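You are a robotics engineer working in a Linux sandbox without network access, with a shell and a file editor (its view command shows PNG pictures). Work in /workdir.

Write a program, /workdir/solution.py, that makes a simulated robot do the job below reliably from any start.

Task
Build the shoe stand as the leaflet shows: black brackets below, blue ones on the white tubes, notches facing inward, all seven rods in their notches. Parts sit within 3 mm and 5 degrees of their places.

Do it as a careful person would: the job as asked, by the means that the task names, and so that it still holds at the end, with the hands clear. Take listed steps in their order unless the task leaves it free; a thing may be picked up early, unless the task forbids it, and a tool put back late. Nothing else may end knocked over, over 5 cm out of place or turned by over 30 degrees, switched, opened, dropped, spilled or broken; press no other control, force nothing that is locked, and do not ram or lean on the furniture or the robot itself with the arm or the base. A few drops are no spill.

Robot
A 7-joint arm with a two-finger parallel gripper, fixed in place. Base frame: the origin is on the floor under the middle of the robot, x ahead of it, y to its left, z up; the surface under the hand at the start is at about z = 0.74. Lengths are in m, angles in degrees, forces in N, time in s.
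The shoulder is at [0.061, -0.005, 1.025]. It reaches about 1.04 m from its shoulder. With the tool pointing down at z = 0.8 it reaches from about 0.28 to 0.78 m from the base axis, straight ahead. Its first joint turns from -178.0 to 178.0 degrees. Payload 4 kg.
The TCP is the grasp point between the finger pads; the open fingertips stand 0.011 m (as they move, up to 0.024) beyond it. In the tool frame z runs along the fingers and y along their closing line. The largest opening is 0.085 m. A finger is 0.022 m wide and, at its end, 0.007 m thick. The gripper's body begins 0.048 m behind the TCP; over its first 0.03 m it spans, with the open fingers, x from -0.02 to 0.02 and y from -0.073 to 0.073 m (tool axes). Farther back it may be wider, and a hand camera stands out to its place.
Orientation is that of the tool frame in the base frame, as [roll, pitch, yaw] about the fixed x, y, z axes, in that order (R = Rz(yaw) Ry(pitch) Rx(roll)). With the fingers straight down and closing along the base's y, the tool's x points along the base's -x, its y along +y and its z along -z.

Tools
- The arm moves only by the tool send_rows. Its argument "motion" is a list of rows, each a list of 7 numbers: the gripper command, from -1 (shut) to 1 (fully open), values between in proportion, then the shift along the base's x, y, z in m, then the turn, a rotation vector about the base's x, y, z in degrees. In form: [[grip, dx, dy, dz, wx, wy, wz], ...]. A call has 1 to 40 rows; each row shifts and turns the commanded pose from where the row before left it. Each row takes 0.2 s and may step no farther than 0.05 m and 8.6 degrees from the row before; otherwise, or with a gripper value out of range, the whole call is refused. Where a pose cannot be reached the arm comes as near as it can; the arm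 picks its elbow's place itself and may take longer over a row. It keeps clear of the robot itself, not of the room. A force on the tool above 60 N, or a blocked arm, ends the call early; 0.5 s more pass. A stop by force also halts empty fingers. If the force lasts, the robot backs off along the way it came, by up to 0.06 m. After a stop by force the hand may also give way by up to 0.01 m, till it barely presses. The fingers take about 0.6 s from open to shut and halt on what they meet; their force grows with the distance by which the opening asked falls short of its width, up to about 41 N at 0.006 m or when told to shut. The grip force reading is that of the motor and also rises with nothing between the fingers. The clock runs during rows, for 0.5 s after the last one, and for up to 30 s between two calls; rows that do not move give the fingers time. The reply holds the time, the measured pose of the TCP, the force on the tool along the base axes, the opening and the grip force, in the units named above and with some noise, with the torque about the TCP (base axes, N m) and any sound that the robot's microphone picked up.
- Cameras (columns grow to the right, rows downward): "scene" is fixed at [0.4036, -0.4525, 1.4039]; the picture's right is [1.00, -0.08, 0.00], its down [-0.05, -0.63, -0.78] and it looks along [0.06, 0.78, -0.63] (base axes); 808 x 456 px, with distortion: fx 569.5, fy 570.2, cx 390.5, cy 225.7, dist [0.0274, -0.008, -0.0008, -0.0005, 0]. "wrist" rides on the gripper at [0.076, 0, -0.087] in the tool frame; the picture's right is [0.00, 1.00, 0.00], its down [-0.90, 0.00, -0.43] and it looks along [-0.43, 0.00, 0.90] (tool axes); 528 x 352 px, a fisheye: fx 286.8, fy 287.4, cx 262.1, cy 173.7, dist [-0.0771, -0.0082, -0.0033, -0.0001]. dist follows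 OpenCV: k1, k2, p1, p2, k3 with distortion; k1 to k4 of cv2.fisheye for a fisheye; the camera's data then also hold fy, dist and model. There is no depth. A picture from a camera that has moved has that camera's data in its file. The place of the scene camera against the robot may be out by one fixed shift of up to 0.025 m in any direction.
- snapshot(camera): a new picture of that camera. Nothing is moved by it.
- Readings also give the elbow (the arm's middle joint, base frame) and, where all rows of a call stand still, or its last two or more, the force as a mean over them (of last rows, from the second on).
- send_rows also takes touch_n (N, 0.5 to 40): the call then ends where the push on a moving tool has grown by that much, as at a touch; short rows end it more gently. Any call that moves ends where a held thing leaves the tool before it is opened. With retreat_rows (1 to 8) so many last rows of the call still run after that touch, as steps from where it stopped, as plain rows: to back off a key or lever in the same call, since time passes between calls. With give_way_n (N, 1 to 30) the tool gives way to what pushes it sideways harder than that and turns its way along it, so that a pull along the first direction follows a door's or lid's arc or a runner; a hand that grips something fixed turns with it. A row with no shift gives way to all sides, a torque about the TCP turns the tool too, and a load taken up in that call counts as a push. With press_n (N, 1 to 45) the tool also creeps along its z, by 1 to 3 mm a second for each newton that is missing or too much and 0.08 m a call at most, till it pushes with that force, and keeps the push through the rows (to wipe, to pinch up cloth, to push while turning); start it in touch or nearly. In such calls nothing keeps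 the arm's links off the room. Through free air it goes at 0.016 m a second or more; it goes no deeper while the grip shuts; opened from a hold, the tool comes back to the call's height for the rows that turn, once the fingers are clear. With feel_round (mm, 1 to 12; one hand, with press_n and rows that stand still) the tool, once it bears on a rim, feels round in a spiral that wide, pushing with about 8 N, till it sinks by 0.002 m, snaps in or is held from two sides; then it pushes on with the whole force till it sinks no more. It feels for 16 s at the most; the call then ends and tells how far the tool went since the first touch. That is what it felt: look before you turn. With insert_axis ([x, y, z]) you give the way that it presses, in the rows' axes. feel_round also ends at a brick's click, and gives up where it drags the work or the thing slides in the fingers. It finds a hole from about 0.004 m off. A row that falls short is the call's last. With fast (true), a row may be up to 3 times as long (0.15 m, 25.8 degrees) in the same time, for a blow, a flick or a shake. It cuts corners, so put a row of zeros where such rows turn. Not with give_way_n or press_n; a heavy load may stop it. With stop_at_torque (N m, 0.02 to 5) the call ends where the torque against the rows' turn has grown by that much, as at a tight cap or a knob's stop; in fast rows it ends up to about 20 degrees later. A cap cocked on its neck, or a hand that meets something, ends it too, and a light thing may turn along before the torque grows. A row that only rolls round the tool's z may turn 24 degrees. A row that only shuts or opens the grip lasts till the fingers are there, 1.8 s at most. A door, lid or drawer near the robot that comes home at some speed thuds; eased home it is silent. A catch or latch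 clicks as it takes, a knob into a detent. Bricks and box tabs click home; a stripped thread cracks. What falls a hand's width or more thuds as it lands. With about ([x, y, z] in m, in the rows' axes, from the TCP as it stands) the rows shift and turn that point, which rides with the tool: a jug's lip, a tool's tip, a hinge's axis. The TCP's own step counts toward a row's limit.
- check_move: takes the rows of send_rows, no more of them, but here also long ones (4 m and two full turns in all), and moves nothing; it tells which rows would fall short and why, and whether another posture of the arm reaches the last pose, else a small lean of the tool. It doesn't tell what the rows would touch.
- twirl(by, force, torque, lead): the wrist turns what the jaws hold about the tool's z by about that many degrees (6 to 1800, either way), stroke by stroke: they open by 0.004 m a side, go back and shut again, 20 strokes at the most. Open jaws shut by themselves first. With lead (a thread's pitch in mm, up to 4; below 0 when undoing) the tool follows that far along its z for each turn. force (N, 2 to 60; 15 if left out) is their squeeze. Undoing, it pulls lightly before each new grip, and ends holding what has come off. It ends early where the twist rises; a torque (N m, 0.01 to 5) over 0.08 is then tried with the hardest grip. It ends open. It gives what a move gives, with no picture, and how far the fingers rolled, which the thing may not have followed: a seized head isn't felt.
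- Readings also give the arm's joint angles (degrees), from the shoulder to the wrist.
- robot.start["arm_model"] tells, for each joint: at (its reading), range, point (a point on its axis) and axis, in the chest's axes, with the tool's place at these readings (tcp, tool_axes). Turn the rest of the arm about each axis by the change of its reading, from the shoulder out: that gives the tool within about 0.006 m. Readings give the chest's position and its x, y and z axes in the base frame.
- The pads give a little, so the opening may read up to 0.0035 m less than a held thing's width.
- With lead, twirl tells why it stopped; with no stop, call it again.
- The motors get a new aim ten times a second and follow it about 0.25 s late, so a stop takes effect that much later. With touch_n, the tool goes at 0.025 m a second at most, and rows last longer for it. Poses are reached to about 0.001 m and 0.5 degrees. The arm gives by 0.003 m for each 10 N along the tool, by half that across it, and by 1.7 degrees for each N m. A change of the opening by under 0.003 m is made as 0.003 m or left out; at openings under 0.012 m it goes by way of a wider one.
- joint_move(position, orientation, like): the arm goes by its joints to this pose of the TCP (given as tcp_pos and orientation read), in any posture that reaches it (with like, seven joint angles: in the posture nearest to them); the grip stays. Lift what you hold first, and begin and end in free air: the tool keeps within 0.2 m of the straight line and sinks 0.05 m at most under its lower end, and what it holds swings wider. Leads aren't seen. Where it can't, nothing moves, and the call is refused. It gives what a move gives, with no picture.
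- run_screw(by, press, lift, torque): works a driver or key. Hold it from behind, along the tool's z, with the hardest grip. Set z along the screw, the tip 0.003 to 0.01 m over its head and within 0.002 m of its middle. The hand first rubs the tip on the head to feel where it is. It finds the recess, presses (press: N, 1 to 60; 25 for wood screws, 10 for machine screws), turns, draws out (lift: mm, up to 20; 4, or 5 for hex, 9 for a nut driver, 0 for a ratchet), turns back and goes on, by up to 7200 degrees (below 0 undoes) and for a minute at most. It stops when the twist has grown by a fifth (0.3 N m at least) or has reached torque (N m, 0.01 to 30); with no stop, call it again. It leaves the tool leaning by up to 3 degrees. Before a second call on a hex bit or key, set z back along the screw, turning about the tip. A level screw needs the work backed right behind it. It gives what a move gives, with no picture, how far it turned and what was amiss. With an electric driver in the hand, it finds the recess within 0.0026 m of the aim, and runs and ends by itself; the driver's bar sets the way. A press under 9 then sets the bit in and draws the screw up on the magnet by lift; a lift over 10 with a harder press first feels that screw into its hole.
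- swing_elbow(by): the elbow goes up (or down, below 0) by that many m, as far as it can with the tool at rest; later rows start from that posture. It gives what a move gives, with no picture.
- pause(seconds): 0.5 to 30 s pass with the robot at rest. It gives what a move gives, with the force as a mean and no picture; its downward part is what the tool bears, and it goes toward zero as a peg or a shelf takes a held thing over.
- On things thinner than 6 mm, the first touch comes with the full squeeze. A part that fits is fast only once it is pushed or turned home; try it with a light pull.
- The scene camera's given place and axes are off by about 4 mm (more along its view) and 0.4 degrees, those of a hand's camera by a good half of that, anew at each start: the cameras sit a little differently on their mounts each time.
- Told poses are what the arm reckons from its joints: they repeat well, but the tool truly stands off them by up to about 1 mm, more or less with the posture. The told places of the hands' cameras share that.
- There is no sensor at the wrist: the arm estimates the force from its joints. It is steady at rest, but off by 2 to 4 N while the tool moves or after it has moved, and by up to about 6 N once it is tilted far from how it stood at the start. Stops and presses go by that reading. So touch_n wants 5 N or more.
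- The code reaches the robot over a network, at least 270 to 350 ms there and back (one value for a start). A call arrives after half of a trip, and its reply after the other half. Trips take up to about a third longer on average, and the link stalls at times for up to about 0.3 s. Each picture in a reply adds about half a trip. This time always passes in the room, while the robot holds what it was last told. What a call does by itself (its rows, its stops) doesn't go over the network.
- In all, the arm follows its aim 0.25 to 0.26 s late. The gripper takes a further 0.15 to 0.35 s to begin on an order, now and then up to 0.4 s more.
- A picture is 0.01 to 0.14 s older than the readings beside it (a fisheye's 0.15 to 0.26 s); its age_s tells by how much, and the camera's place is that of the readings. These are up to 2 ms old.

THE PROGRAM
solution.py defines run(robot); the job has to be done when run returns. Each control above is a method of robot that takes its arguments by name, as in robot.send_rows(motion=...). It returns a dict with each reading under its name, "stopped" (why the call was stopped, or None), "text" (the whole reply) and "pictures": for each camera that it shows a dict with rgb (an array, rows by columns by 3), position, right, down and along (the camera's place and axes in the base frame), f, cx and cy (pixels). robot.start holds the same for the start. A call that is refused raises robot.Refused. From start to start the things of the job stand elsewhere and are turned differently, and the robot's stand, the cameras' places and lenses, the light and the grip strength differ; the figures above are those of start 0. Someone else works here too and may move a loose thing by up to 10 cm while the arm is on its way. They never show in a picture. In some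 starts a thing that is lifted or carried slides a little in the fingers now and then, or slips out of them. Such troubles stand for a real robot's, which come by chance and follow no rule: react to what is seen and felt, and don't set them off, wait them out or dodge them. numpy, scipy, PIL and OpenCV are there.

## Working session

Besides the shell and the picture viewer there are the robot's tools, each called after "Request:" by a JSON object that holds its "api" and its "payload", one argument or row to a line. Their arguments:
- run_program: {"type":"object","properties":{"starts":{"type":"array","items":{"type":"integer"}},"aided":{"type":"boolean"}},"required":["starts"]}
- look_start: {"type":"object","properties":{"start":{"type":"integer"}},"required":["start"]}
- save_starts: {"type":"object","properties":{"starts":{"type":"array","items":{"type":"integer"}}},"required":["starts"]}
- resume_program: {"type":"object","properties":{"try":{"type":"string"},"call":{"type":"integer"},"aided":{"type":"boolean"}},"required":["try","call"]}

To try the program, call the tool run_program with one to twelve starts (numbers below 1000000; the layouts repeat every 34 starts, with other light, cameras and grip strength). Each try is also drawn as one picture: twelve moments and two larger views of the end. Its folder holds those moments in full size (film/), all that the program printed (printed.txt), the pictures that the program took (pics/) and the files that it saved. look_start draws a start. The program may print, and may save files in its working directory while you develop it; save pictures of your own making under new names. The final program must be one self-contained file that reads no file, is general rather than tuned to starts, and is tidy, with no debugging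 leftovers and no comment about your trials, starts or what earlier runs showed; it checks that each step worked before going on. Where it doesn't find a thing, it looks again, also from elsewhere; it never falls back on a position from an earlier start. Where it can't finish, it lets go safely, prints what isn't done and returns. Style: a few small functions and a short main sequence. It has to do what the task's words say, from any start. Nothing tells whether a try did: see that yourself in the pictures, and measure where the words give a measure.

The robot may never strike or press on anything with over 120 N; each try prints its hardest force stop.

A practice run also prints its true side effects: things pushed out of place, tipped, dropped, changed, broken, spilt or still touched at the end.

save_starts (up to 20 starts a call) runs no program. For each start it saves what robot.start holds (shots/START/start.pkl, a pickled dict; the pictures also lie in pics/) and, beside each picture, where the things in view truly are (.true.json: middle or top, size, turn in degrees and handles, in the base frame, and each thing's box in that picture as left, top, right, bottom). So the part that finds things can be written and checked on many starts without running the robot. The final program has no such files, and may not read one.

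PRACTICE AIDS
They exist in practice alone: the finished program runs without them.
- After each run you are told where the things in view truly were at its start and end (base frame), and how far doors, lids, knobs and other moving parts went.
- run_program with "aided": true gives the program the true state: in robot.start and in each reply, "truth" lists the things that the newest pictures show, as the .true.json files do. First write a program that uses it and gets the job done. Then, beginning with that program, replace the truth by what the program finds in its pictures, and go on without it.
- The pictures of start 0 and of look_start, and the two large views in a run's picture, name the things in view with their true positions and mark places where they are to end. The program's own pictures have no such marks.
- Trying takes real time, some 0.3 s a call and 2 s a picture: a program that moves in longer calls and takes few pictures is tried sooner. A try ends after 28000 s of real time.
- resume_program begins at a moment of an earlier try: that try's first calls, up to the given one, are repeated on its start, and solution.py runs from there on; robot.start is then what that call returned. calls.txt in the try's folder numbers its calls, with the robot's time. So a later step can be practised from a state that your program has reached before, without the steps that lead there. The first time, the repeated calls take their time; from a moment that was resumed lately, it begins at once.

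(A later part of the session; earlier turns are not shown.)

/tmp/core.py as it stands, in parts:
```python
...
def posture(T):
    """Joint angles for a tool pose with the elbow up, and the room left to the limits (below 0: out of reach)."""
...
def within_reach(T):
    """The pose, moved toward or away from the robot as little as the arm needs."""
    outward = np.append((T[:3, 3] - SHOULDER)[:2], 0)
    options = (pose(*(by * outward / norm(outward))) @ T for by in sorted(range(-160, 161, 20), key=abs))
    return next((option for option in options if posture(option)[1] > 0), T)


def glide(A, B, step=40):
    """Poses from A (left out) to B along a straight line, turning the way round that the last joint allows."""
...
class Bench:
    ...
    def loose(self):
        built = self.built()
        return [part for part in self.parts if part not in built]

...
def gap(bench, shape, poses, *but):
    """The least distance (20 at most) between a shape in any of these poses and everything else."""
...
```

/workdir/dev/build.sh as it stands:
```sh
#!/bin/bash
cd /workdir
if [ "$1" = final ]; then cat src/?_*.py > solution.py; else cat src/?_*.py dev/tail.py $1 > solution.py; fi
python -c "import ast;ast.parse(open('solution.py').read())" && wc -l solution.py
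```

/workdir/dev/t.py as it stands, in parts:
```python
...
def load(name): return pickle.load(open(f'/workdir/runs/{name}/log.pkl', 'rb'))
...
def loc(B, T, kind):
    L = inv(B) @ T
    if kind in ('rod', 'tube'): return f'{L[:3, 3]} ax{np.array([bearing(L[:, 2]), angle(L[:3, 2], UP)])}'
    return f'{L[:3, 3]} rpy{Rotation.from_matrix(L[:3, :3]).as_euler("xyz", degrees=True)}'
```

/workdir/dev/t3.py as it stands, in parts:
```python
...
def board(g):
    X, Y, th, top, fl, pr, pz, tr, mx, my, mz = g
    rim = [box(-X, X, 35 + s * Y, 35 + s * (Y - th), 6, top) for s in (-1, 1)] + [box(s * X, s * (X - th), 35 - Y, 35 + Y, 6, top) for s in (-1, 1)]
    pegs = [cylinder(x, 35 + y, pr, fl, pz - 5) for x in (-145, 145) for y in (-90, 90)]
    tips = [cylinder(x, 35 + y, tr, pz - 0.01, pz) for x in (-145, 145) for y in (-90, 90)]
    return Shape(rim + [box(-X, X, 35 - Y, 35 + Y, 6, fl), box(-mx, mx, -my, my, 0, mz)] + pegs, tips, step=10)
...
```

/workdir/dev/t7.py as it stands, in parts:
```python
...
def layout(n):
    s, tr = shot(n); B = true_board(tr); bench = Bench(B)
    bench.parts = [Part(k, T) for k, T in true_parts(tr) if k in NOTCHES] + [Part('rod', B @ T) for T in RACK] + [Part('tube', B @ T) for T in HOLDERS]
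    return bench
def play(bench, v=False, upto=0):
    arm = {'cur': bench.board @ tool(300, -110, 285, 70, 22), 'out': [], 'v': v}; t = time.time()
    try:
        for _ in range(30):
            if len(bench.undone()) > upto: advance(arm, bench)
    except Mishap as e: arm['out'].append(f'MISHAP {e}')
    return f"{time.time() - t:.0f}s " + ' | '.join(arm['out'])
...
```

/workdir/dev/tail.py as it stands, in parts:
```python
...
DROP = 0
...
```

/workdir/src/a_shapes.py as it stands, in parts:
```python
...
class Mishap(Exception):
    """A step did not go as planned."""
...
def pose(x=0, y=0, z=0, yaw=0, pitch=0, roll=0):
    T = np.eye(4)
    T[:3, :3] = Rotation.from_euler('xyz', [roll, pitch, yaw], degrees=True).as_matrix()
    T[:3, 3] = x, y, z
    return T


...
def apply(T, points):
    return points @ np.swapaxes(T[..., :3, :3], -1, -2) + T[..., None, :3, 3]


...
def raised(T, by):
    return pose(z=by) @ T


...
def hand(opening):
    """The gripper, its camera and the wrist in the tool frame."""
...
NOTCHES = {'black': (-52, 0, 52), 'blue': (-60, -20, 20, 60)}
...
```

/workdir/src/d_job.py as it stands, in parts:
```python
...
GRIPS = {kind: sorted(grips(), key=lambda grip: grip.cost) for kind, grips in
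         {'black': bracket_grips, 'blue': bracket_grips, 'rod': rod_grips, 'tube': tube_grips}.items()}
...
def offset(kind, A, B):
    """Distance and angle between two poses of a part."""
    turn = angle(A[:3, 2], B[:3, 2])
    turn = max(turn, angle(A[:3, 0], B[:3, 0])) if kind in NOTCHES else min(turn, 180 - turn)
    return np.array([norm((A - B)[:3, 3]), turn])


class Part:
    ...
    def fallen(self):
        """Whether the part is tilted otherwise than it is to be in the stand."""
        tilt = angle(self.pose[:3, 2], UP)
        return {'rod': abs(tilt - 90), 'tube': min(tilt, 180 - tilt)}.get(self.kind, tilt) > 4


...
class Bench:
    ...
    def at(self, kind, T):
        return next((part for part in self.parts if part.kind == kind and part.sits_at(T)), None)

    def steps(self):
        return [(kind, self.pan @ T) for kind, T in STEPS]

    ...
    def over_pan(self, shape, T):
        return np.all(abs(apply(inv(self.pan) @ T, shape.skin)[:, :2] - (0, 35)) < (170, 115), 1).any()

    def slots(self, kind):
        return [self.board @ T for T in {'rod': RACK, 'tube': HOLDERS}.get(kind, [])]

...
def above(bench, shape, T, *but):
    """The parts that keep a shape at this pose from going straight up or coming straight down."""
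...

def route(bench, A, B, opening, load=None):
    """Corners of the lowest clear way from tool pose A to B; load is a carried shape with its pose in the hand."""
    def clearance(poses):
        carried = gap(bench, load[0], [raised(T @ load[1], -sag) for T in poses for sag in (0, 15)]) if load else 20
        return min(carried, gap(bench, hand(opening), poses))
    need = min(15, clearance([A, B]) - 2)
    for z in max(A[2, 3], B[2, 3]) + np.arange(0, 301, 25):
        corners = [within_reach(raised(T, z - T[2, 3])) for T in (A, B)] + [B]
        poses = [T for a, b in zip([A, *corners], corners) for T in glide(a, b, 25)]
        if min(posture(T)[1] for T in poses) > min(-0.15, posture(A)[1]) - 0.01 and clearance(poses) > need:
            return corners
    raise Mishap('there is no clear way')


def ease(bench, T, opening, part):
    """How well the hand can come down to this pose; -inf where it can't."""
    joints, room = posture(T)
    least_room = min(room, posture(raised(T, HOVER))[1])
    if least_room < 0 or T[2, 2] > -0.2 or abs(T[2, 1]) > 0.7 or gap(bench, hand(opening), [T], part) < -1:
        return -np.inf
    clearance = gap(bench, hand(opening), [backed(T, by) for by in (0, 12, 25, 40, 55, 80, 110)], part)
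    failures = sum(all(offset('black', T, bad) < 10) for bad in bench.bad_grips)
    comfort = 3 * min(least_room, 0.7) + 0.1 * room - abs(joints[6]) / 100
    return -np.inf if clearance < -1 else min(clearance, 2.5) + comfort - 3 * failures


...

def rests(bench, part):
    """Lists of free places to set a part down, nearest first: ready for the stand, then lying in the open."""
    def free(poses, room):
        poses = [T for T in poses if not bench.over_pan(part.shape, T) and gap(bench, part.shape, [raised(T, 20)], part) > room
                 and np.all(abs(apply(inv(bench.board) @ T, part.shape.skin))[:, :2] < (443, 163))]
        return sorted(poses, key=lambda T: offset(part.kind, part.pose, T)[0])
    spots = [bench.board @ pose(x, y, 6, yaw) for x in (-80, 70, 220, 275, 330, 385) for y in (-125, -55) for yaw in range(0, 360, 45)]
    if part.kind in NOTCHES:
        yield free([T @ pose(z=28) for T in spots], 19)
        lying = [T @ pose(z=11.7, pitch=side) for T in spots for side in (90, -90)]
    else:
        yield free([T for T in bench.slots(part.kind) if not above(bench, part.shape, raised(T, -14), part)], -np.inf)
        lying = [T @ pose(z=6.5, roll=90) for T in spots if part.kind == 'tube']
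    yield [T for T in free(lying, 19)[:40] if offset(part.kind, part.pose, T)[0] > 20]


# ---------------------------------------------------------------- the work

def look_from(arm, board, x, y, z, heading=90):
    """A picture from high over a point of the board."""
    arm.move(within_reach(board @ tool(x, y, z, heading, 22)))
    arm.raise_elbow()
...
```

```bash
cd /workdir/dev && cat > t19.py <<'E'
from t7 import *
rng=np.random.default_rng(int(sys.argv[1]))
def scenario(n, upto, kind, L):
    bench=layout(n); play(bench, upto=upto)
    part=[p for p in bench.loose() if p.kind==kind][0]
    for _ in range(200):
        T=bench.board@L()
        if gap(bench,part.shape,[raised(T,1)],part)>0: break
    part.pose=T
    print(n,kind,loc(bench.board,T,kind),'::',play(bench,upto=upto-1))
U=rng.uniform
for i in range(4): scenario(rng.choice([0,16]),rng.choice([15,14]),'black',lambda:pose(U(-130,400),U(-140,140),rng.choice([17.8,21.8]),U(0,360))@pose(pitch=rng.choice([90,-90])))
for i in range(3): scenario(rng.choice([0,16]),rng.choice([6,5]),'blue',lambda:pose(U(-130,400),U(-140,140),rng.choice([34,38]),U(0,360))@pose(pitch=180))
for i in range(4): scenario(rng.choice([0,16]),rng.choice([10,7]),'tube',lambda:pose(U(-130,400),U(-140,140),rng.choice([12.5,16.5,58.5]),U(0,360))@pose(pitch=90))
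for i in range(3): scenario(rng.choice([0,16]),rng.choice([4,1]),'rod',lambda:pose(U(-30,30),U(-40,100),rng.choice([16,58,60]),U(-30,30))@pose(pitch=90))
E
python t19.py 0
```

```text
16 black [252.4   7.1  17.8] rpy[-174.9   90.     0. ] :: 1s bla c20.0 to [220. -55.  34.] | bla c0.7
16 black [341.7  90.3  17.8] rpy[-83.7  90.    0. ] :: 1s bla c20.0 to [220. -55.  18.] | bla c20.0 to [220. -55.  34.] | bla c0.0
16 black [387.5  77.2  17.8] rpy[-97.1  90.    0. ] :: 2s bla c20.0 to [275. -55.  18.] | bla c20.0 to [220. -55.  18.] | bla c20.0 to [220. -55.  34.] | bla c0.7
16 black [248.7 -93.2  21.8] rpy[32.3 90.   0. ] :: 1s bla c20.0 to [220. -55.  34.] | bla c0.7
16 blue [ 39.4 -87.5  38. ] rpy[180.    0.   62.1] :: 1s blu c20.0 to [220. -55.  18.] | blu c20.0 to [220. -55.  34.] | blu c0.0
16 blue [  75.7 -122.4   38. ] rpy[-180.     0.  -148.4] :: 1s blu c20.0 to [220. -55.  18.] | blu c20.0 to [220. -55.  34.] | blu c0.0
16 blue [333.   -7.8  34. ] rpy[180.    0.  148.5] :: 2s blu c20.0 to [330. -55.  18.] | blu c20.0 to [275. -55.  18.] | blu c20.0 to [275. -55.  34.] | blu c0.7
0 tube [ 355.1 -104.3   16.5] ax[25.3 90. ] :: 14s blu c0.0 to [275. -55.  34.] | blu c0.0 to [385. -55.  34.] | blu c0.0 to [385. -55.  34.] | blu c0.0 to [385. -55.  34.] | blu c0.0 to [385. -55.  34.] | blu c0.0 to [385. -55.  34.] | blu c0.0 to [385. -55.  34.] | blu c0.0 to [385. -55.  34.] | blu c0.0 to [385. -55.  34.] | blu c0.0 to [385. -55.  34.] | blu c0.0 to [385. -55.  34.] | blu c0.0 to [385. -55.  34.] | blu c0.0 to [385. -55.  34.] | blu c0.0 to [385. -55.  34.] | blu c0.0 to [385. -55.  34.] | blu c0.0 to [385. -55.  34.] | blu c0.0 to [385. -55.  34.] | blu c0.0 to [385. -55.  34.] | blu c0.0 to [385. -55.  34.] | blu c0.0 to [385. -55.  34.] | blu c0.0 to [385. -55.  34.]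 | blu c0.0 to [385. -55.  34.] | blu c0.0 to [385. -55.  34.] | blu c0.0 to [385. -55.  34.] | blu c0.0 to [385. -55.  34.] | blu c0.0 to [385. -55.  34.] | blu c0.0 to [385. -55.  34.] | blu c0.0 to [385. -55.  34.] | blu c0.0 to [385. -55.  34.] | blu c0.0 to [385. -55.  34.]
0 tube [206.1  -1.   58.5] ax[58.9 90. ] :: 1s tub c20.8 to [228. 125.  81.] | tub c0.0
0 tube [ 288.5 -114.    16.5] ax[-151.6   90. ] :: 14s blu c0.0 to [330. -55.  34.] | blu c0.0 to [330. -55.  34.] | blu c0.0 to [330. -55.  34.] | blu c0.0 to [330. -55.  34.] | blu c0.0 to [330. -55.  34.] | blu c0.0 to [330. -55.  34.] | blu c0.0 to [330. -55.  34.] | blu c0.0 to [330. -55.  34.] | blu c0.0 to [330. -55.  34.] | blu c0.0 to [330. -55.  34.] | blu c0.0 to [330. -55.  34.] | blu c0.0 to [330. -55.  34.] | blu c0.0 to [330. -55.  34.] | blu c0.0 to [330. -55.  34.] | blu c0.0 to [330. -55.  34.] | blu c0.0 to [330. -55.  34.] | blu c0.0 to [330. -55.  34.] | blu c0.0 to [330. -55.  34.] | blu c0.0 to [330. -55.  34.] | blu c0.0 to [330. -55.  34.] | blu c0.0 to [330. -55.  34.] | blu c0.0 to [330. -55.  34.] | blu c0.0 to [330. -55.  34.] | blu c0.0 to [330. -55.  34.] | blu c0.0 to [330. -55.  34.] | blu c0.0 to [330. -55.  34.] | blu c0.0 to [330. -55.  34.] | blu c0.0 to [330. -55.  34.] | blu c0.0 to [330. -55.  34.] | blu c0.0 to [330. -55.  34.]
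0 tube [298.3  -3.1  16.5] ax[65.9 90. ] :: 1s tub c20.8 to [228. 125.  81.] | tub c0.0
16 rod [18.1 27.4 60. ] ax[18.8 90. ] :: 3s blu c0.0 to [275. -55.  34.] | NOROUTE | rod c0.0 to [-252.    0.   22.] | blu c0.0 | rod c0.0
0 rod [-7.1  5.6 16. ] ax[29.6 90. ] :: 13s rod c0.0 to [-252.    0.   22.] | rod c0.0 to [-316.   -0.   22.] | rod c0.0 to [-380.    0.   22.] | blu c0.0 to [275. -55.  34.] | blu c0.0 to [330. -55.  34.] | rod c0.0 to [-284.    0.   22.] | rod c0.0 to [-348.    0.   22.] | rod c3.1 to [-412.   -0.   22.] | rod c0.0 | rod c0.0 | blu c0.0 | blu c0.0 | rod c0.0 | rod c0.0 | rod c0.0 | rod c0.0
0 rod [-0.9 19.2 16. ] ax[-24.8  90. ] :: 14s rod c0.0 to [-252.    0.   22.] | rod c0.0 to [-316.   -0.   22.] | rod c0.0 to [-380.    0.   22.] | blu c0.0 to [275. -55.  34.] | blu c0.0 to [330. -55.  34.] | rod c0.0 to [-284.    0.   22.] | rod c0.0 to [-348.    0.   22.] | rod c0.0 to [-412.   -0.   22.] | tub c0.0 to [228. 125.  81.] | tub c0.0 to [284. 125.  81.] | MISHAP the rod cannot be taken/workdir/dev/t19.py:12: UserWarning: Gimbal lock detected. Setting third angle to zero since it is not possible to uniquely determine all angles.
  for i in range(4): scenario(rng.choice([0,16]),rng.choice([15,14]),'black',lambda:pose(U(-130,400),U(-140,140),rng.choice([17.8,21.8]),U(0,360))@pose(pitch=rng.choice([90,-90])))
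```

```bash
cd /workdir && python - <<'E'
d=open('src/d_job.py').read()
old=d[d.index("def rests(bench, part):"):d.index("# ---------------------------------------------------------------- the work")]
new='''def rests(bench, part):
    """Lists of free places to set a part down, nearest first: ready for the stand, then lying in the open."""
    def vacant(T):
        return offset(part.kind, part.pose, T)[0] > 20 and not above(bench, part.shape, raised(T, -25), part)

    def open_ground(attitudes):
        spots = [bench.board @ pose(x, y, 6, yaw) @ T for T in attitudes
                 for x in (-80, 70, 220, 275, 330, 385) for y in (-125, -55) for yaw in range(0, 360, 45)]
        spots = (T for T in sorted(spots, key=lambda T: offset(part.kind, part.pose, T)[0])
                 if np.all(abs(apply(inv(bench.board) @ T, part.shape.skin))[:, :2] < (443, 163))
                 and not bench.over_pan(part.shape, T) and gap(bench, part.shape, [raised(T, 20)], part) > 19 and vacant(T))
        return list(itertools.islice(spots, 40))
    if part.kind in NOTCHES:
        yield open_ground([pose(z=28)])
        yield open_ground([pose(z=11.7, pitch=side) for side in (90, -90)])
    else:
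        yield list(filter(vacant, bench.slots(part.kind)))
        yield open_ground([pose(z=6.5, roll=90)] if part.kind == 'tube' else [])


'''
d=d.replace(old,new)
open('src/d_job.py','w').write(d)
E
cd dev && cat > t20.py <<'E'
from t7 import *
bench=layout(16); play(bench,upto=4); B=bench.board
part=bench.at(*bench.steps()[10]); grip=GRIPS['blue'][0]
for g in GRIPS['blue'][:2]:
  A=raised(part.pose@g.tool,55)
  for yaw in (0,180):
    Z=raised(B@pose(275,-55,34,yaw)@g.tool,55); held=inv(g.tool)
    if part in bench.parts: bench.parts.remove(part)
    print(loc(B,A,''),loc(B,Z,''),[round(gap(bench,part.shape,[raised(T@held,-15)]),1) for T in (A,Z)])
    for z in (0,25,50,100):
        corners=[within_reach(raised(T,A[2,3]+z-T[2,3])) for T in (A,Z)]+[Z]
        poses=[T for a,b in zip([A,*corners],corners) for T in glide(a,b,25)]
        print('  ',z,round(min(posture(T)[1] for T in poses),2),round(gap(bench,part.shape,[T@held for T in poses]),1),round(gap(bench,hand(21),poses),1))
E
python t20.py
```

```text
[145.  35. 259.] rpy[180. -20. -90.] [275. -55. 101.] rpy[180. -20.  90.] [np.float64(15.0), 20]
   0 -0.09 20 20
   25 -0.21 20 20
   50 -0.62 20 20
   100 -1.65 20 20
[145.  35. 259.] rpy[180. -20. -90.] [275. -55. 101.] rpy[180. -20. -90.] [np.float64(15.0), 20]
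   0 -0.09 20 20
   25 -0.21 20 20
   50 -0.62 20 20
   100 -1.65 20 20
[145.  35. 259.] rpy[180. -20.  90.] [275. -55. 101.] rpy[180. -20. -90.] [np.float64(15.0), 20]
   0 0.24 20 20
   25 0.24 20 20
   50 0.24 20 20
   100 0.05 20 20
[145.  35. 259.] rpy[180. -20.  90.] [275. -55. 101.] rpy[180. -20.  90.] [np.float64(15.0), 20]
   0 1.34 20 20
   25 1.34 20 20
   50 1.34 20 20
   100 1.34 20 20
```

```bash
cd /workdir && python - <<'E'
d=open('src/d_job.py').read()
old=d[d.index("    need = min(15, clearance([A, B]) - 2)"):d.index("def ease(")]
new='''    need, cramped = min(15, clearance([A, B]) - 2), []
    for z in max(A[2, 3], B[2, 3]) + np.arange(0, 301, 25):
        corners = [within_reach(raised(T, z - T[2, 3])) for T in (A, B)] + [B]
        poses = [T for a, b in zip([A, *corners], corners) for T in glide(a, b, 25)]
        if clearance(poses) > need:
            cramped.append((min(posture(T)[1] for T in poses), corners))
            if cramped[-1][0] > -0.15:
                break
    if not cramped:
        raise Mishap('there is no clear way')
    return max(cramped, key=lambda way: way[0])[1]


'''
d=d.replace(old,new).replace('cramped','ways')
open('src/d_job.py','w').write(d)
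E
cd dev && sed -i 's/^for i in range(4): scenario(rng.choice(\[0,16\]),rng.choice(\[15,14\])/import warnings; warnings.simplefilter("ignore")\n&/' t19.py && python t19.py 1 | cut -c1-330
```

```text
0 black [286.1 -57.4  21.8] rpy[-170.8  -90.     0. ] :: 1s bla c21.0 to [220. -55.  34.] | bla c0.0
16 black [-48.2   2.9  21.8] rpy[101.7  90.    0. ] :: 1s bla c20.0 to [220. -55.  34.] | bla c0.0
16 black [  74.4 -134.4   17.8] rpy[-77.9  90.    0. ] :: 1s bla c21.0 to [220. -55.  34.] | bla c0.0
0 black [198.8 -70.   21.8] rpy[19.1 90.   0. ] :: 1s bla c20.0 to [220. -55.  34.] | bla c0.0
0 blue [ 180.  -121.7   34. ] rpy[ 180.     0.  -103.9] :: 8s blu c21.0 to [220. -55.  18.] | blu c20.0 to [275. -55.  34.] | blu c0.0
0 blue [ 391.4 -139.2   34. ] rpy[180.    0.  -48.3] :: 8s blu c20.0 to [ 330. -125.   18.] | blu c20.0 to [330. -55.  34.] | blu c0.0
0 blue [156.8 -80.3  34. ] rpy[180.   0. -80.] :: 4s blu c20.0 to [275. -55.  18.] | blu c20.0 to [220. -55.  34.] | blu c0.7
16 tube [-44.9 -16.3  58.5] ax[158.2  90. ] :: 1s tub c20.0 to [228. 125.  81.] | tub c0.0
0 tube [72.  49.2 58.5] ax[127.2  90. ] :: 1s tub c20.8 to [228. 125.  81.] | tub c0.0
0 tube [  96.7 -105.7   16.5] ax[-12.3  90. ] :: 1s tub c20.0 to [228. 125.  81.] | tub c0.0
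0 tube [311.5 -39.9  12.5] ax[-67.5  90. ] :: 42s blu c0.7 to [275. -55.  34.] | blu c0.0 to [330. -55.  34.] | blu c0.0 to [275. -55.  34.] | blu c0.0 to [330. -55.  34.] | blu c0.0 to [275. -55.  34.] | blu c0.0 to [330. -55.  34.] | blu c0.0 to [275. -55.  34.] | blu c0.0 to [330. -55.  34.] | blu c0.0 to [275. -55.  34.] | b
16 rod [-18.2  26.8  60. ] ax[-6.8 90. ] :: 6s blu c0.0 to [ -80. -125.   34.] | NOROUTE | rod c1.4 to [-220.    0.   22.] | blu c0.0 | rod c1.3
0 rod [-10.7  35.8  60. ] ax[-5.9 90. ] :: 10s rod c0.0 to [-252.    0.   22.] | rod c0.0 to [-316.   -0.   22.] | rod c0.0 to [-380.    0.   22.] | blu c0.0 to [275. -55.  34.] | NOROUTE | rod c0.0 to [-284.    0.   22.] | blu c0.0 | rod c0.0 | rod c0.0 | rod c0.0 | rod c0.0
0 rod [ 28.4 -16.2  60. ] ax[-27.7  90. ] :: 1s NOROUTE | rod c0.0 to [-252.    0.   22.] | rod c0.0
```

```bash
cd /workdir && python - <<'E'
d=open('src/d_job.py').read()
old=d[d.index("def route("):d.index("def ease(")]
new='''def route(bench, A, B, opening, load=None):
    """Corners of the lowest clear way from tool pose A to B; load is a carried shape with its pose in the hand."""
    def clearance(poses, sag):
        carried = gap(bench, load[0], [raised(T @ load[1], -by) for T in poses for by in {0, sag}]) if load else 20
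        return min(carried, gap(bench, hand(opening), poses))
    need, ways = min(0, clearance([A, B], 0)) - 3, []
    for z in max(A[2, 3], B[2, 3]) + np.arange(0, 301, 25):
        corners = [within_reach(raised(T, z - T[2, 3])) for T in (A, B)] + [B]
        up, across, down = (glide(a, b, 25) for a, b in zip([A, *corners], corners))
        if clearance(up[-1:] + across, 15) > 12 and clearance(up + down, 0) > need:
            ways.append((min(posture(T)[1] for T in up + across + down), corners))
            if ways[-1][0] > -0.15:
                break
    if not ways:
        raise Mishap('there is no clear way')
    return max(ways, key=lambda way: way[0])[1]


'''
d=d.replace(old,new)
d=d.replace('''                 and not bench.over_pan(part.shape, T) and gap(''','''                 and all(other is part or norm((T - other.pose)[:3, 3]) > 140 for other in bench.parts if other.fallen())
                 and not bench.over_pan(part.shape, T) and gap(''')
open('src/d_job.py','w').write(d)
E
cd dev && python t19.py 1 | cut -c1-330 | tail -4; python t7.py 0 3
```

```text
0 tube [311.5 -39.9  12.5] ax[-67.5  90. ] :: 2s blu c1.3 to [  70. -125.   34.] | tub c20.0 to [228. 125.  81.] | tub c0.0
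16 rod [-18.2  26.8  60. ] ax[-6.8 90. ] :: 5s blu c0.0 to [ -80. -125.   34.] | rod c1.4 to [-220.    0.   22.] | blu c0.0 | rod c1.3
0 rod [-10.7  35.8  60. ] ax[-5.9 90. ] :: 10s rod c0.0 to [-252.    0.   22.] | rod c0.0 to [-316.   -0.   22.] | rod c0.0 to [-380.    0.   22.] | blu c0.0 to [275. -55.  34.] | rod c0.0 to [-284.    0.   22.] | blu c0.0 | rod c0.0 | rod c0.0 | rod c0.0 | rod c0.0
0 rod [ 28.4 -16.2  60. ] ax[-27.7  90. ] :: 1s rod c0.0 to [-252.    0.   22.] | rod c0.0
0 3s bla c0.0 90/20>90/20 z105 | bla c0.0 90/20>90/20 z105 | rod c0.0 90/20>0/20 z138 | rod c0.0 90/20>0/20 z138 | rod c0.0 90/20>0/20 z138 | tub c0.0 75/20>105/20 z230 | tub c0.0 75/20>105/20 z230 | tub c0.0 45/20>75/20 z230 | tub c0.0 45/20>75/20 z230 | blu c0.0 90/20>90/20 z259 | blu c0.0 90/20>90/20 z259 | rod c0.0 90/20>0/20 z292 | rod c0.0 90/20>0/20 z292 | rod c0.0 90/20>0/20 z292 | rod c0.0 90/20>0/20 z292
3 3s bla c0.0 90/20>90/20 z105 | bla c0.0 90/20>90/20 z105 | rod c0.0 90/20>0/20 z138 | rod c0.0 90/20>0/20 z138 | rod c0.0 90/20>0/20 z138 | tub c0.0 75/20>105/20 z230 | tub c0.0 75/20>105/20 z230 | tub c0.0 45/20>75/20 z230 | tub c0.0 45/20>75/20 z230 | blu c0.0 90/20>90/20 z259 | blu c2.0 -88/10>90/10 z284 | rod c0.0 90/20>0/20 z292 | rod c0.0 90/20>0/20 z292 | rod c0.0 90/20>0/20 z292 | rod c0.0 90/20>0/20 z292
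```

```bash
cd /workdir && dev/build.sh
cat > dev/sum.sh <<'E'
#!/bin/bash
# short story of each run of a batch
for d in /workdir/runs/$1*; do echo "== $(basename $d) $(tail -1 $d/log.txt | cut -c1-30) $(tail -1 $d/printed.txt | cut -c1-60)"
grep -E "MISHAP|DROP|^     (OFF|stray|MISSED)|tidy|Error" $d/log.txt | cut -c1-${2:-150} | head -${3:-14}; done
E
chmod +x dev/sum.sh
```

```text
1130 solution.py
```

Request:
{"api": "run_program", "payload": {
  "starts": [12,16,8,9,11,13],
  "aided": true
}}

```text
start 12: the program ran to its end; ended at 1543 s after 756 calls; force stops 0; side effects: none; picture: runs/012_start12/film.png
truly, at the start (base frame, m): lower bracket middle [0.402, 0.209, 0.774], turned -39.0 degrees; lower bracket middle [0.462, 0.167, 0.774], turned 135.0 degrees; shelf rod middle [0.138, 0.555, 0.762], turned 45.0 degrees; shelf rod middle [0.115, 0.578, 0.762], turned 45.0 degrees; shelf rod middle [0.093, 0.6, 0.762], turned 45.0 degrees; upright tube middle [0.543, 0.327, 0.821], turned -45.0 degrees; upright tube middle [0.583, 0.287, 0.821], turned -45.0 degrees; upright tube middle [0.622, 0.247, 0.821], turned -45.0 degrees; upright tube middle [0.662, 0.208, 0.821], turned -45.0 degrees; upper bracket middle [0.502, 0.127, 0.774], turned -45.0 degrees; upper bracket middle [0.638, 0.075, 0.752], turned -45.0 degrees; shelf rod middle [0.07, 0.623, 0.762], turned 45.0 degrees; shelf rod middle [0.047, 0.646, 0.762], turned 45.0 degrees; shelf rod middle [0.025, 0.668, 0.762], turned 45.0 degrees; shelf rod middle [0.002, 0.691, 0.762], turned 45.0 degrees; shoe stand kit board middle [0.293, 0.4, 0.755], turned -45.0 degrees
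truly, at the end (base frame, m): lower bracket middle [0.216, 0.527, 0.778], turned -45.0 degrees; lower bracket middle [0.42, 0.322, 0.778], turned 135.0 degrees; shelf rod middle [0.355, 0.462, 0.786], turned 135.0 degrees; shelf rod middle [0.318, 0.425, 0.786], turned 135.0 degrees; shelf rod middle [0.281, 0.388, 0.786], turned 135.0 degrees; upright tube middle [0.279, 0.591, 0.855], turned -15.0 degrees; upright tube middle [0.152, 0.464, 0.855], turned 13.0 degrees; upright tube middle [0.357, 0.258, 0.855], turned -45.0 degrees; upright tube middle [0.582, 0.287, 0.821], turned -45.0 degrees; upper bracket middle [0.215, 0.527, 0.932], turned -45.0 degrees; upper bracket middle [0.45, 0.167, 0.774], turned 180.0 degrees; shelf rod middle [0.115, 0.578, 0.762], turned 45.0 degrees; shelf rod middle [0.07, 0.623, 0.762], turned 45.0 degrees; shelf rod middle [0.024, 0.669, 0.762], turned 45.0 degrees; shelf rod middle [0.047, 0.645, 0.762], turned 45.0 degrees
Looking again: stopped in row 5: the held thing left the tool; the commanded pose is now the measured one
Looking again: the fingers missed the blue
Looking again: the arm fell short
Looking again: the arm fell short
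Looking again: the arm fell short
Looking again: the rod cannot be taken
Looking again: the rod cannot be taken
Looking again: the rod cannot be taken
Looking again: the rod cannot be taken
Looking again: the rod cannot be taken
Looking again: the rod cannot be taken
Looking again: the rod cannot be taken
Looking again: the rod cannot be taken
Not done: rod, tube, tube, blue, rod, rod, rod, rod

start 16: the program ran to its end; ended at 1864 s after 960 calls; force stops 0; side effects: none; picture: runs/012_start16/film.png
truly, at the start (base frame, m): lower bracket middle [0.529, 0.171, 0.774], turned -45.0 degrees; lower bracket middle [0.569, 0.132, 0.774], turned 135.0 degrees; shelf rod middle [0.244, 0.52, 0.762], turned 45.0 degrees; shelf rod middle [0.221, 0.542, 0.762], turned 45.0 degrees; shelf rod middle [0.199, 0.565, 0.762], turned 45.0 degrees; upright tube middle [0.649, 0.291, 0.821], turned -45.0 degrees; upright tube middle [0.689, 0.252, 0.821], turned -45.0 degrees; upright tube middle [0.728, 0.212, 0.821], turned -45.0 degrees; upright tube middle [0.768, 0.173, 0.821], turned -45.0 degrees; upper bracket middle [0.608, 0.092, 0.774], turned -45.0 degrees; upper bracket middle [0.648, 0.052, 0.774], turned 135.0 degrees; shelf rod middle [0.176, 0.588, 0.762], turned 45.0 degrees; shelf rod middle [0.153, 0.61, 0.762], turned 45.0 degrees; shelf rod middle [0.131, 0.633, 0.762], turned 45.0 degrees; shelf rod middle [0.108, 0.655, 0.762], turned 45.0 degrees; shoe stand kit board middle [0.4, 0.364, 0.755], turned -45.0 degrees
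truly, at the end (base frame, m): lower bracket middle [0.321, 0.492, 0.778], turned -45.0 degrees; lower bracket middle [0.526, 0.287, 0.778], turned 135.0 degrees; shelf rod middle [0.46, 0.426, 0.786], turned 135.0 degrees; shelf rod middle [0.423, 0.389, 0.786], turned 135.0 degrees; shelf rod middle [0.387, 0.352, 0.786], turned 135.0 degrees; upright tube middle [0.384, 0.555, 0.855], turned -15.0 degrees; upright tube middle [0.257, 0.428, 0.855], turned -15.0 degrees; upright tube middle [0.463, 0.223, 0.855], turned -45.0 degrees; upright tube middle [0.689, 0.198, 0.753], turned 137.0 degrees; upper bracket middle [0.321, 0.492, 0.932], turned -45.0 degrees; upper bracket middle [0.556, 0.132, 0.774], turned 135.0 degrees; shelf rod middle [0.153, 0.612, 0.762], turned 45.0 degrees; shelf rod middle [0.175, 0.589, 0.762], turned 45.0 degrees; shelf rod middle [0.131, 0.634, 0.762], turned 45.0 degrees; shelf rod middle [0.197, 0.565, 0.762], turned 45.0 degrees
Looking again: stopped in row 6: the held thing left the tool; the commanded pose is now the measured one
Looking again: stopped in row 5: the held thing left the tool; the commanded pose is now the measured one
Looking again: the rod would not go in
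Looking again: the fingers missed the tube
Looking again: the tube cannot be taken
Looking again: the tube cannot be taken
Looking again: the tube cannot be taken
Looking again: the tube cannot be taken
Looking again: the tube cannot be taken
Looking again: the tube cannot be taken
Looking again: the tube cannot be taken
Not done: tube, tube, blue, rod, rod, rod, rod

start 8: the program ran to its end; ended at 1457 s after 742 calls; force stops 0; side effects: none; picture: runs/012_start8/film.png
truly, at the start (base frame, m): lower bracket middle [0.529, 0.171, 0.774], turned -45.0 degrees; lower bracket middle [0.569, 0.132, 0.774], turned 135.0 degrees; shelf rod middle [0.244, 0.52, 0.762], turned 45.0 degrees; shelf rod middle [0.221, 0.542, 0.762], turned 45.0 degrees; shelf rod middle [0.199, 0.565, 0.762], turned 45.0 degrees; upright tube middle [0.649, 0.291, 0.821], turned -45.0 degrees; upright tube middle [0.689, 0.252, 0.821], turned -45.0 degrees; upright tube middle [0.728, 0.212, 0.821], turned -45.0 degrees; upright tube middle [0.768, 0.173, 0.821], turned -45.0 degrees; upper bracket middle [0.608, 0.092, 0.774], turned -45.0 degrees; upper bracket middle [0.704, 0.041, 0.774], turned 134.0 degrees; shelf rod middle [0.176, 0.588, 0.762], turned 45.0 degrees; shelf rod middle [0.153, 0.61, 0.762], turned 45.0 degrees; shelf rod middle [0.131, 0.633, 0.762], turned 45.0 degrees; shelf rod middle [0.108, 0.655, 0.762], turned 45.0 degrees; shoe stand kit board middle [0.4, 0.364, 0.755], turned -45.0 degrees
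truly, at the end (base frame, m): lower bracket middle [0.321, 0.492, 0.778], turned -45.0 degrees; lower bracket middle [0.527, 0.286, 0.778], turned 135.0 degrees; shelf rod middle [0.46, 0.425, 0.786], turned 135.0 degrees; shelf rod middle [0.424, 0.389, 0.786], turned 135.0 degrees; shelf rod middle [0.387, 0.353, 0.786], turned 135.0 degrees; upright tube middle [0.385, 0.555, 0.855], turned -15.0 degrees; upright tube middle [0.258, 0.428, 0.855], turned -19.0 degrees; upright tube middle [0.463, 0.223, 0.855], turned -45.0 degrees; upright tube middle [0.649, 0.291, 0.821], turned -7.0 degrees; upper bracket middle [0.321, 0.491, 0.932], turned -45.0 degrees; upper bracket middle [0.555, 0.13, 0.774], turned 135.0 degrees; shelf rod middle [0.221, 0.544, 0.762], turned 45.0 degrees; shelf rod middle [0.175, 0.588, 0.762], turned 45.0 degrees; shelf rod middle [0.13, 0.633, 0.762], turned 45.0 degrees; shelf rod middle [0.198, 0.566, 0.762], turned 45.0 degrees
Looking again: stopped in row 4: the held thing left the tool; the commanded pose is now the measured one
Looking again: the rod cannot be taken
Looking again: the rod cannot be taken
Looking again: the rod cannot be taken
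Looking again: the rod cannot be taken
Looking again: the rod cannot be taken
Looking again: the rod cannot be taken
Looking again: the rod cannot be taken
Looking again: the rod cannot be taken
Not done: rod, tube, tube, blue, rod, rod, rod, rod

start 9: the program ran to its end; ended at 1136 s after 526 calls; force stops 0; side effects: none; picture: runs/012_start9/film.png
truly, at the start (base frame, m): lower bracket middle [0.529, 0.171, 0.774], turned -45.0 degrees; lower bracket middle [0.569, 0.132, 0.774], turned 135.0 degrees; shelf rod middle [0.244, 0.52, 0.762], turned 45.0 degrees; shelf rod middle [0.221, 0.542, 0.762], turned 45.0 degrees; shelf rod middle [0.199, 0.565, 0.762], turned 45.0 degrees; upright tube middle [0.649, 0.291, 0.821], turned -45.0 degrees; upright tube middle [0.689, 0.252, 0.821], turned -45.0 degrees; upright tube middle [0.728, 0.212, 0.821], turned -45.0 degrees; upright tube middle [0.768, 0.173, 0.821], turned -45.0 degrees; upper bracket middle [0.608, 0.092, 0.774], turned -45.0 degrees; upper bracket middle [0.699, 0.032, 0.771], turned 0.0 degrees; shelf rod middle [0.176, 0.588, 0.762], turned 45.0 degrees; shelf rod middle [0.153, 0.61, 0.762], turned 45.0 degrees; shelf rod middle [0.131, 0.633, 0.762], turned 45.0 degrees; shelf rod middle [0.108, 0.655, 0.762], turned 45.0 degrees; shoe stand kit board middle [0.4, 0.364, 0.755], turned -45.0 degrees
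truly, at the end (base frame, m): lower bracket middle [0.322, 0.491, 0.778], turned -45.0 degrees; lower bracket middle [0.527, 0.287, 0.778], turned 135.0 degrees; shelf rod middle [0.461, 0.426, 0.786], turned 135.0 degrees; shelf rod middle [0.425, 0.39, 0.786], turned 135.0 degrees; shelf rod middle [0.388, 0.352, 0.786], turned 135.0 degrees; upright tube middle [0.386, 0.555, 0.855], turned -15.0 degrees; upright tube middle [0.259, 0.427, 0.855], turned -15.0 degrees; upright tube middle [0.463, 0.224, 0.855], turned -46.0 degrees; upright tube middle [0.591, 0.35, 0.855], turned -15.0 degrees; upper bracket middle [0.323, 0.491, 0.932], turned -45.0 degrees; upper bracket middle [0.527, 0.287, 0.932], turned 135.0 degrees; shelf rod middle [0.154, 0.61, 0.762], turned 45.0 degrees; shelf rod middle [0.177, 0.589, 0.762], turned 45.0 degrees; shelf rod middle [0.131, 0.633, 0.762], turned 45.0 degrees; shelf rod middle [0.2, 0.566, 0.762], turned 45.0 degrees
Looking again: the tube cannot be taken
Looking again: the tube cannot be taken
Looking again: the tube cannot be taken
Looking again: the tube cannot be taken
Looking again: the tube cannot be taken
Looking again: the tube cannot be taken
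Looking again: the tube cannot be taken
Looking again: the tube cannot be taken
Not done: tube, tube, rod, rod, rod, rod

start 11: the program ran to its end; ended at 1248 s after 565 calls; force stops 0; side effects: none; picture: runs/012_start11/film.png
truly, at the start (base frame, m): lower bracket middle [0.494, 0.206, 0.774], turned -45.0 degrees; lower bracket middle [0.518, 0.163, 0.774], turned 135.0 degrees; shelf rod middle [0.209, 0.555, 0.762], turned 45.0 degrees; shelf rod middle [0.186, 0.578, 0.762], turned 45.0 degrees; shelf rod middle [0.163, 0.6, 0.762], turned 45.0 degrees; upright tube middle [0.614, 0.327, 0.821], turned -45.0 degrees; upright tube middle [0.653, 0.287, 0.821], turned -45.0 degrees; upright tube middle [0.693, 0.247, 0.821], turned -45.0 degrees; upright tube middle [0.733, 0.208, 0.821], turned -45.0 degrees; upper bracket middle [0.573, 0.127, 0.774], turned -45.0 degrees; upper bracket middle [0.684, 0.094, 0.774], turned -40.0 degrees; shelf rod middle [0.141, 0.623, 0.762], turned 45.0 degrees; shelf rod middle [0.118, 0.646, 0.762], turned 45.0 degrees; shelf rod middle [0.095, 0.668, 0.762], turned 45.0 degrees; shelf rod middle [0.073, 0.691, 0.762], turned 45.0 degrees
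truly, at the end (base frame, m): lower bracket middle [0.286, 0.527, 0.778], turned -45.0 degrees; lower bracket middle [0.491, 0.322, 0.778], turned 135.0 degrees; shelf rod middle [0.426, 0.461, 0.786], turned 135.0 degrees; shelf rod middle [0.389, 0.424, 0.786], turned 135.0 degrees; shelf rod middle [0.352, 0.388, 0.786], turned 135.0 degrees; upright tube middle [0.35, 0.59, 0.855], turned -15.0 degrees; upright tube middle [0.223, 0.463, 0.855], turned -15.0 degrees; upright tube middle [0.428, 0.258, 0.855], turned -45.0 degrees; upright tube middle [0.555, 0.385, 0.855], turned -46.0 degrees; upper bracket middle [0.492, 0.321, 0.932], turned 135.0 degrees; upper bracket middle [0.287, 0.526, 0.932], turned -45.0 degrees; shelf rod middle [0.187, 0.578, 0.762], turned 45.0 degrees; shelf rod middle [0.141, 0.623, 0.762], turned 45.0 degrees; shelf rod middle [0.096, 0.668, 0.762], turned 45.0 degrees; shelf rod middle [0.163, 0.6, 0.762], turned 45.0 degrees
Looking again: the rod cannot be taken
Looking again: the rod cannot be taken
Looking again: the rod cannot be taken
Looking again: the rod cannot be taken
Looking again: the rod cannot be taken
Looking again: the rod cannot be taken
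Looking again: the rod cannot be taken
Looking again: the rod cannot be taken
Not done: rod, tube, tube, tube, rod, rod, rod, rod

start 13: the program ran to its end; ended at 1137 s after 546 calls; force stops 0; side effects: none; picture: runs/012_start13/film.png
truly, at the start (base frame, m): lower bracket middle [0.381, 0.19, 0.774], turned -41.0 degrees; lower bracket middle [0.462, 0.167, 0.774], turned 135.0 degrees; shelf rod middle [0.138, 0.555, 0.762], turned 45.0 degrees; shelf rod middle [0.115, 0.578, 0.762], turned 45.0 degrees; shelf rod middle [0.093, 0.6, 0.762], turned 45.0 degrees; upright tube middle [0.543, 0.327, 0.821], turned -45.0 degrees; upright tube middle [0.583, 0.287, 0.821], turned -45.0 degrees; upright tube middle [0.622, 0.247, 0.821], turned -45.0 degrees; upright tube middle [0.662, 0.208, 0.821], turned -45.0 degrees; upper bracket middle [0.502, 0.127, 0.774], turned -45.0 degrees; upper bracket middle [0.542, 0.088, 0.774], turned 135.0 degrees; shelf rod middle [0.07, 0.623, 0.762], turned 45.0 degrees; shelf rod middle [0.047, 0.646, 0.762], turned 45.0 degrees; shelf rod middle [0.025, 0.668, 0.762], turned 45.0 degrees; shelf rod middle [0.002, 0.691, 0.762], turned 45.0 degrees
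truly, at the end (base frame, m): lower bracket middle [0.216, 0.526, 0.778], turned -45.0 degrees; lower bracket middle [0.421, 0.322, 0.778], turned 135.0 degrees; shelf rod middle [0.355, 0.461, 0.786], turned 135.0 degrees; shelf rod middle [0.318, 0.424, 0.786], turned 135.0 degrees; shelf rod middle [0.281, 0.388, 0.786], turned 135.0 degrees; upright tube middle [0.279, 0.59, 0.855], turned -15.0 degrees; upright tube middle [0.152, 0.463, 0.855], turned 15.0 degrees; upright tube middle [0.358, 0.258, 0.855], turned -45.0 degrees; upright tube middle [0.582, 0.287, 0.821], turned -45.0 degrees; upper bracket middle [0.216, 0.526, 0.932], turned -45.0 degrees; upper bracket middle [0.449, 0.168, 0.774], turned 180.0 degrees; shelf rod middle [0.115, 0.578, 0.762], turned 45.0 degrees; shelf rod middle [0.07, 0.623, 0.762], turned 45.0 degrees; shelf rod middle [0.025, 0.669, 0.762], turned 45.0 degrees; shelf rod middle [0.047, 0.646, 0.762], turned 45.0 degrees
Looking again: the rod cannot be taken
Looking again: the rod cannot be taken
Looking again: the rod cannot be taken
Looking again: the rod cannot be taken
Looking again: the rod cannot be taken
Looking again: the rod cannot be taken
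Looking again: the rod cannot be taken
Looking again: the rod cannot be taken
Not done: rod, tube, tube, blue, rod, rod, rod, rod
```

```bash
cd /workdir && dev/sum.sh 012 170 7
```

```text
== 012_start11 [565 t1248 c401] END Not done: rod, tube, tube, tube, rod, rod, rod, rod
[130 t240 c57] tidy ['tube']
[259 t447 c70] tidy ['blue']
     OFF rod [-3.6 81.6 30.6] ax[-0.1 91. ] true [ 0. 87. 47.] yaw 180 tilt 1
     OFF tube [-145.1  124.9  137.2] ax[137.4   0. ] true [-144.9  124.5  116. ] yaw 30 tilt 0
     OFF tube [144.9 124.8 143.1] ax[-106.2    0.2] true [145.  124.4 116. ] yaw -1 tilt 0
     MISSED tube true [145.  124.4 116. ] yaw -1 tilt 0
[388 t669 c90] tidy ['rod', 'tube', 'tube', 'blue', 'blue', 'rod']
== 012_start12 [756 t1543 c344] END Not done: rod, tube, tube, blue, rod, rod, rod, rod
     stray blue [473.   14.5  10.8] rpy[  7.9 -88.2 172. ] true [473.5  14.1  11.5] yaw -0 tilt 90
[28 t45 c50] tidy ['blue']
[39 t98 c53] MISHAP in place stopped in row 5: the held thing left the tool; the commanded pose is now the measured one
[39 t98 c53] MISHAP in tidy stopped in row 5: the held thing left the tool; the commanded pose is now the measured one
     stray blue [409.3 -19.5  16.3] rpy[  5.2 -86.4 156.9] true [409.2 -20.5  17.5] yaw -15 tilt 90
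[55 t122 c64] tidy ['blue']
[63 t151 c67] MISHAP in pick the fingers missed the blue
== 012_start13 [546 t1137 c261] END Not done: rod, tube, tube, blue, rod, rod, rod, rod
     OFF rod [-2.9 80.5 31.4] ax[ 0.3 90.9] true [ 0.3 86.9 46.5] yaw 180 tilt 1
     OFF tube [-144.6  124.5  137.3] ax[-54.3   0. ] true [-144.6  124.5  115.5] yaw 30 tilt 0
[331 t612 c98] tidy ['rod', 'tube', 'blue', 'blue', 'rod']
[351 t669 c111] tidy ['rod', 'tube', 'blue', 'blue']
[370 t716 c122] tidy ['rod', 'tube', 'blue', 'blue']
[389 t762 c135] tidy ['rod', 'tube', 'blue', 'blue']
[408 t809 c148] tidy ['rod', 'tube', 'blue', 'blue']
== 012_start16 [960 t1864 c410] END Not done: tube, tube, blue, rod, rod, rod, rod
[48 t110 c85] tidy ['black']
[104 t202 c89] MISHAP in place stopped in row 6: the held thing left the tool; the commanded pose is now the measured one
[164 t310 c102] tidy ['tube']
[176 t330 c106] tidy ['tube']
[188 t350 c109] tidy ['tube']
[200 t372 c113] tidy ['tube']
[212 t392 c116] tidy ['tube']
== 012_start8 [742 t1457 c285] END Not done: rod, tube, tube, blue, rod, rod, rod, rod
[114 t223 c57] MISHAP in pick stopped in row 4: the held thing left the tool; the commanded pose is now the measured one
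     OFF rod [-2.4 83.6 23. ] ax[-0.1 89.8] true [-0.9 87.6 47. ] yaw -180 tilt 0
     OFF tube [-144.8  124.9  136.5] ax[-109.8    0. ] true [-145.2  125.5  116. ] yaw 30 tilt 0
[367 t670 c93] tidy ['rod', 'tube', 'blue', 'blue', 'rod']
[387 t726 c105] tidy ['rod', 'tube', 'blue', 'blue']
[406 t770 c117] tidy ['rod', 'tube', 'blue', 'blue']
[425 t817 c130] tidy ['rod', 'tube', 'blue', 'blue']
== 012_start9 [526 t1136 c304] END Not done: tube, tube, rod, rod, rod, rod
     OFF tube [-144.3  125.3  137. ] ax[-105.9    0. ] true [-144.1  125.1  114.3] yaw 30 tilt 0
[330 t598 c83] tidy ['tube', 'blue']
[350 t651 c91] tidy ['tube', 'blue']
[369 t691 c98] tidy ['tube', 'blue']
[388 t737 c110] tidy ['tube', 'blue']
[407 t784 c123] tidy ['tube', 'blue']
[426 t821 c135] tidy ['tube', 'blue']
```

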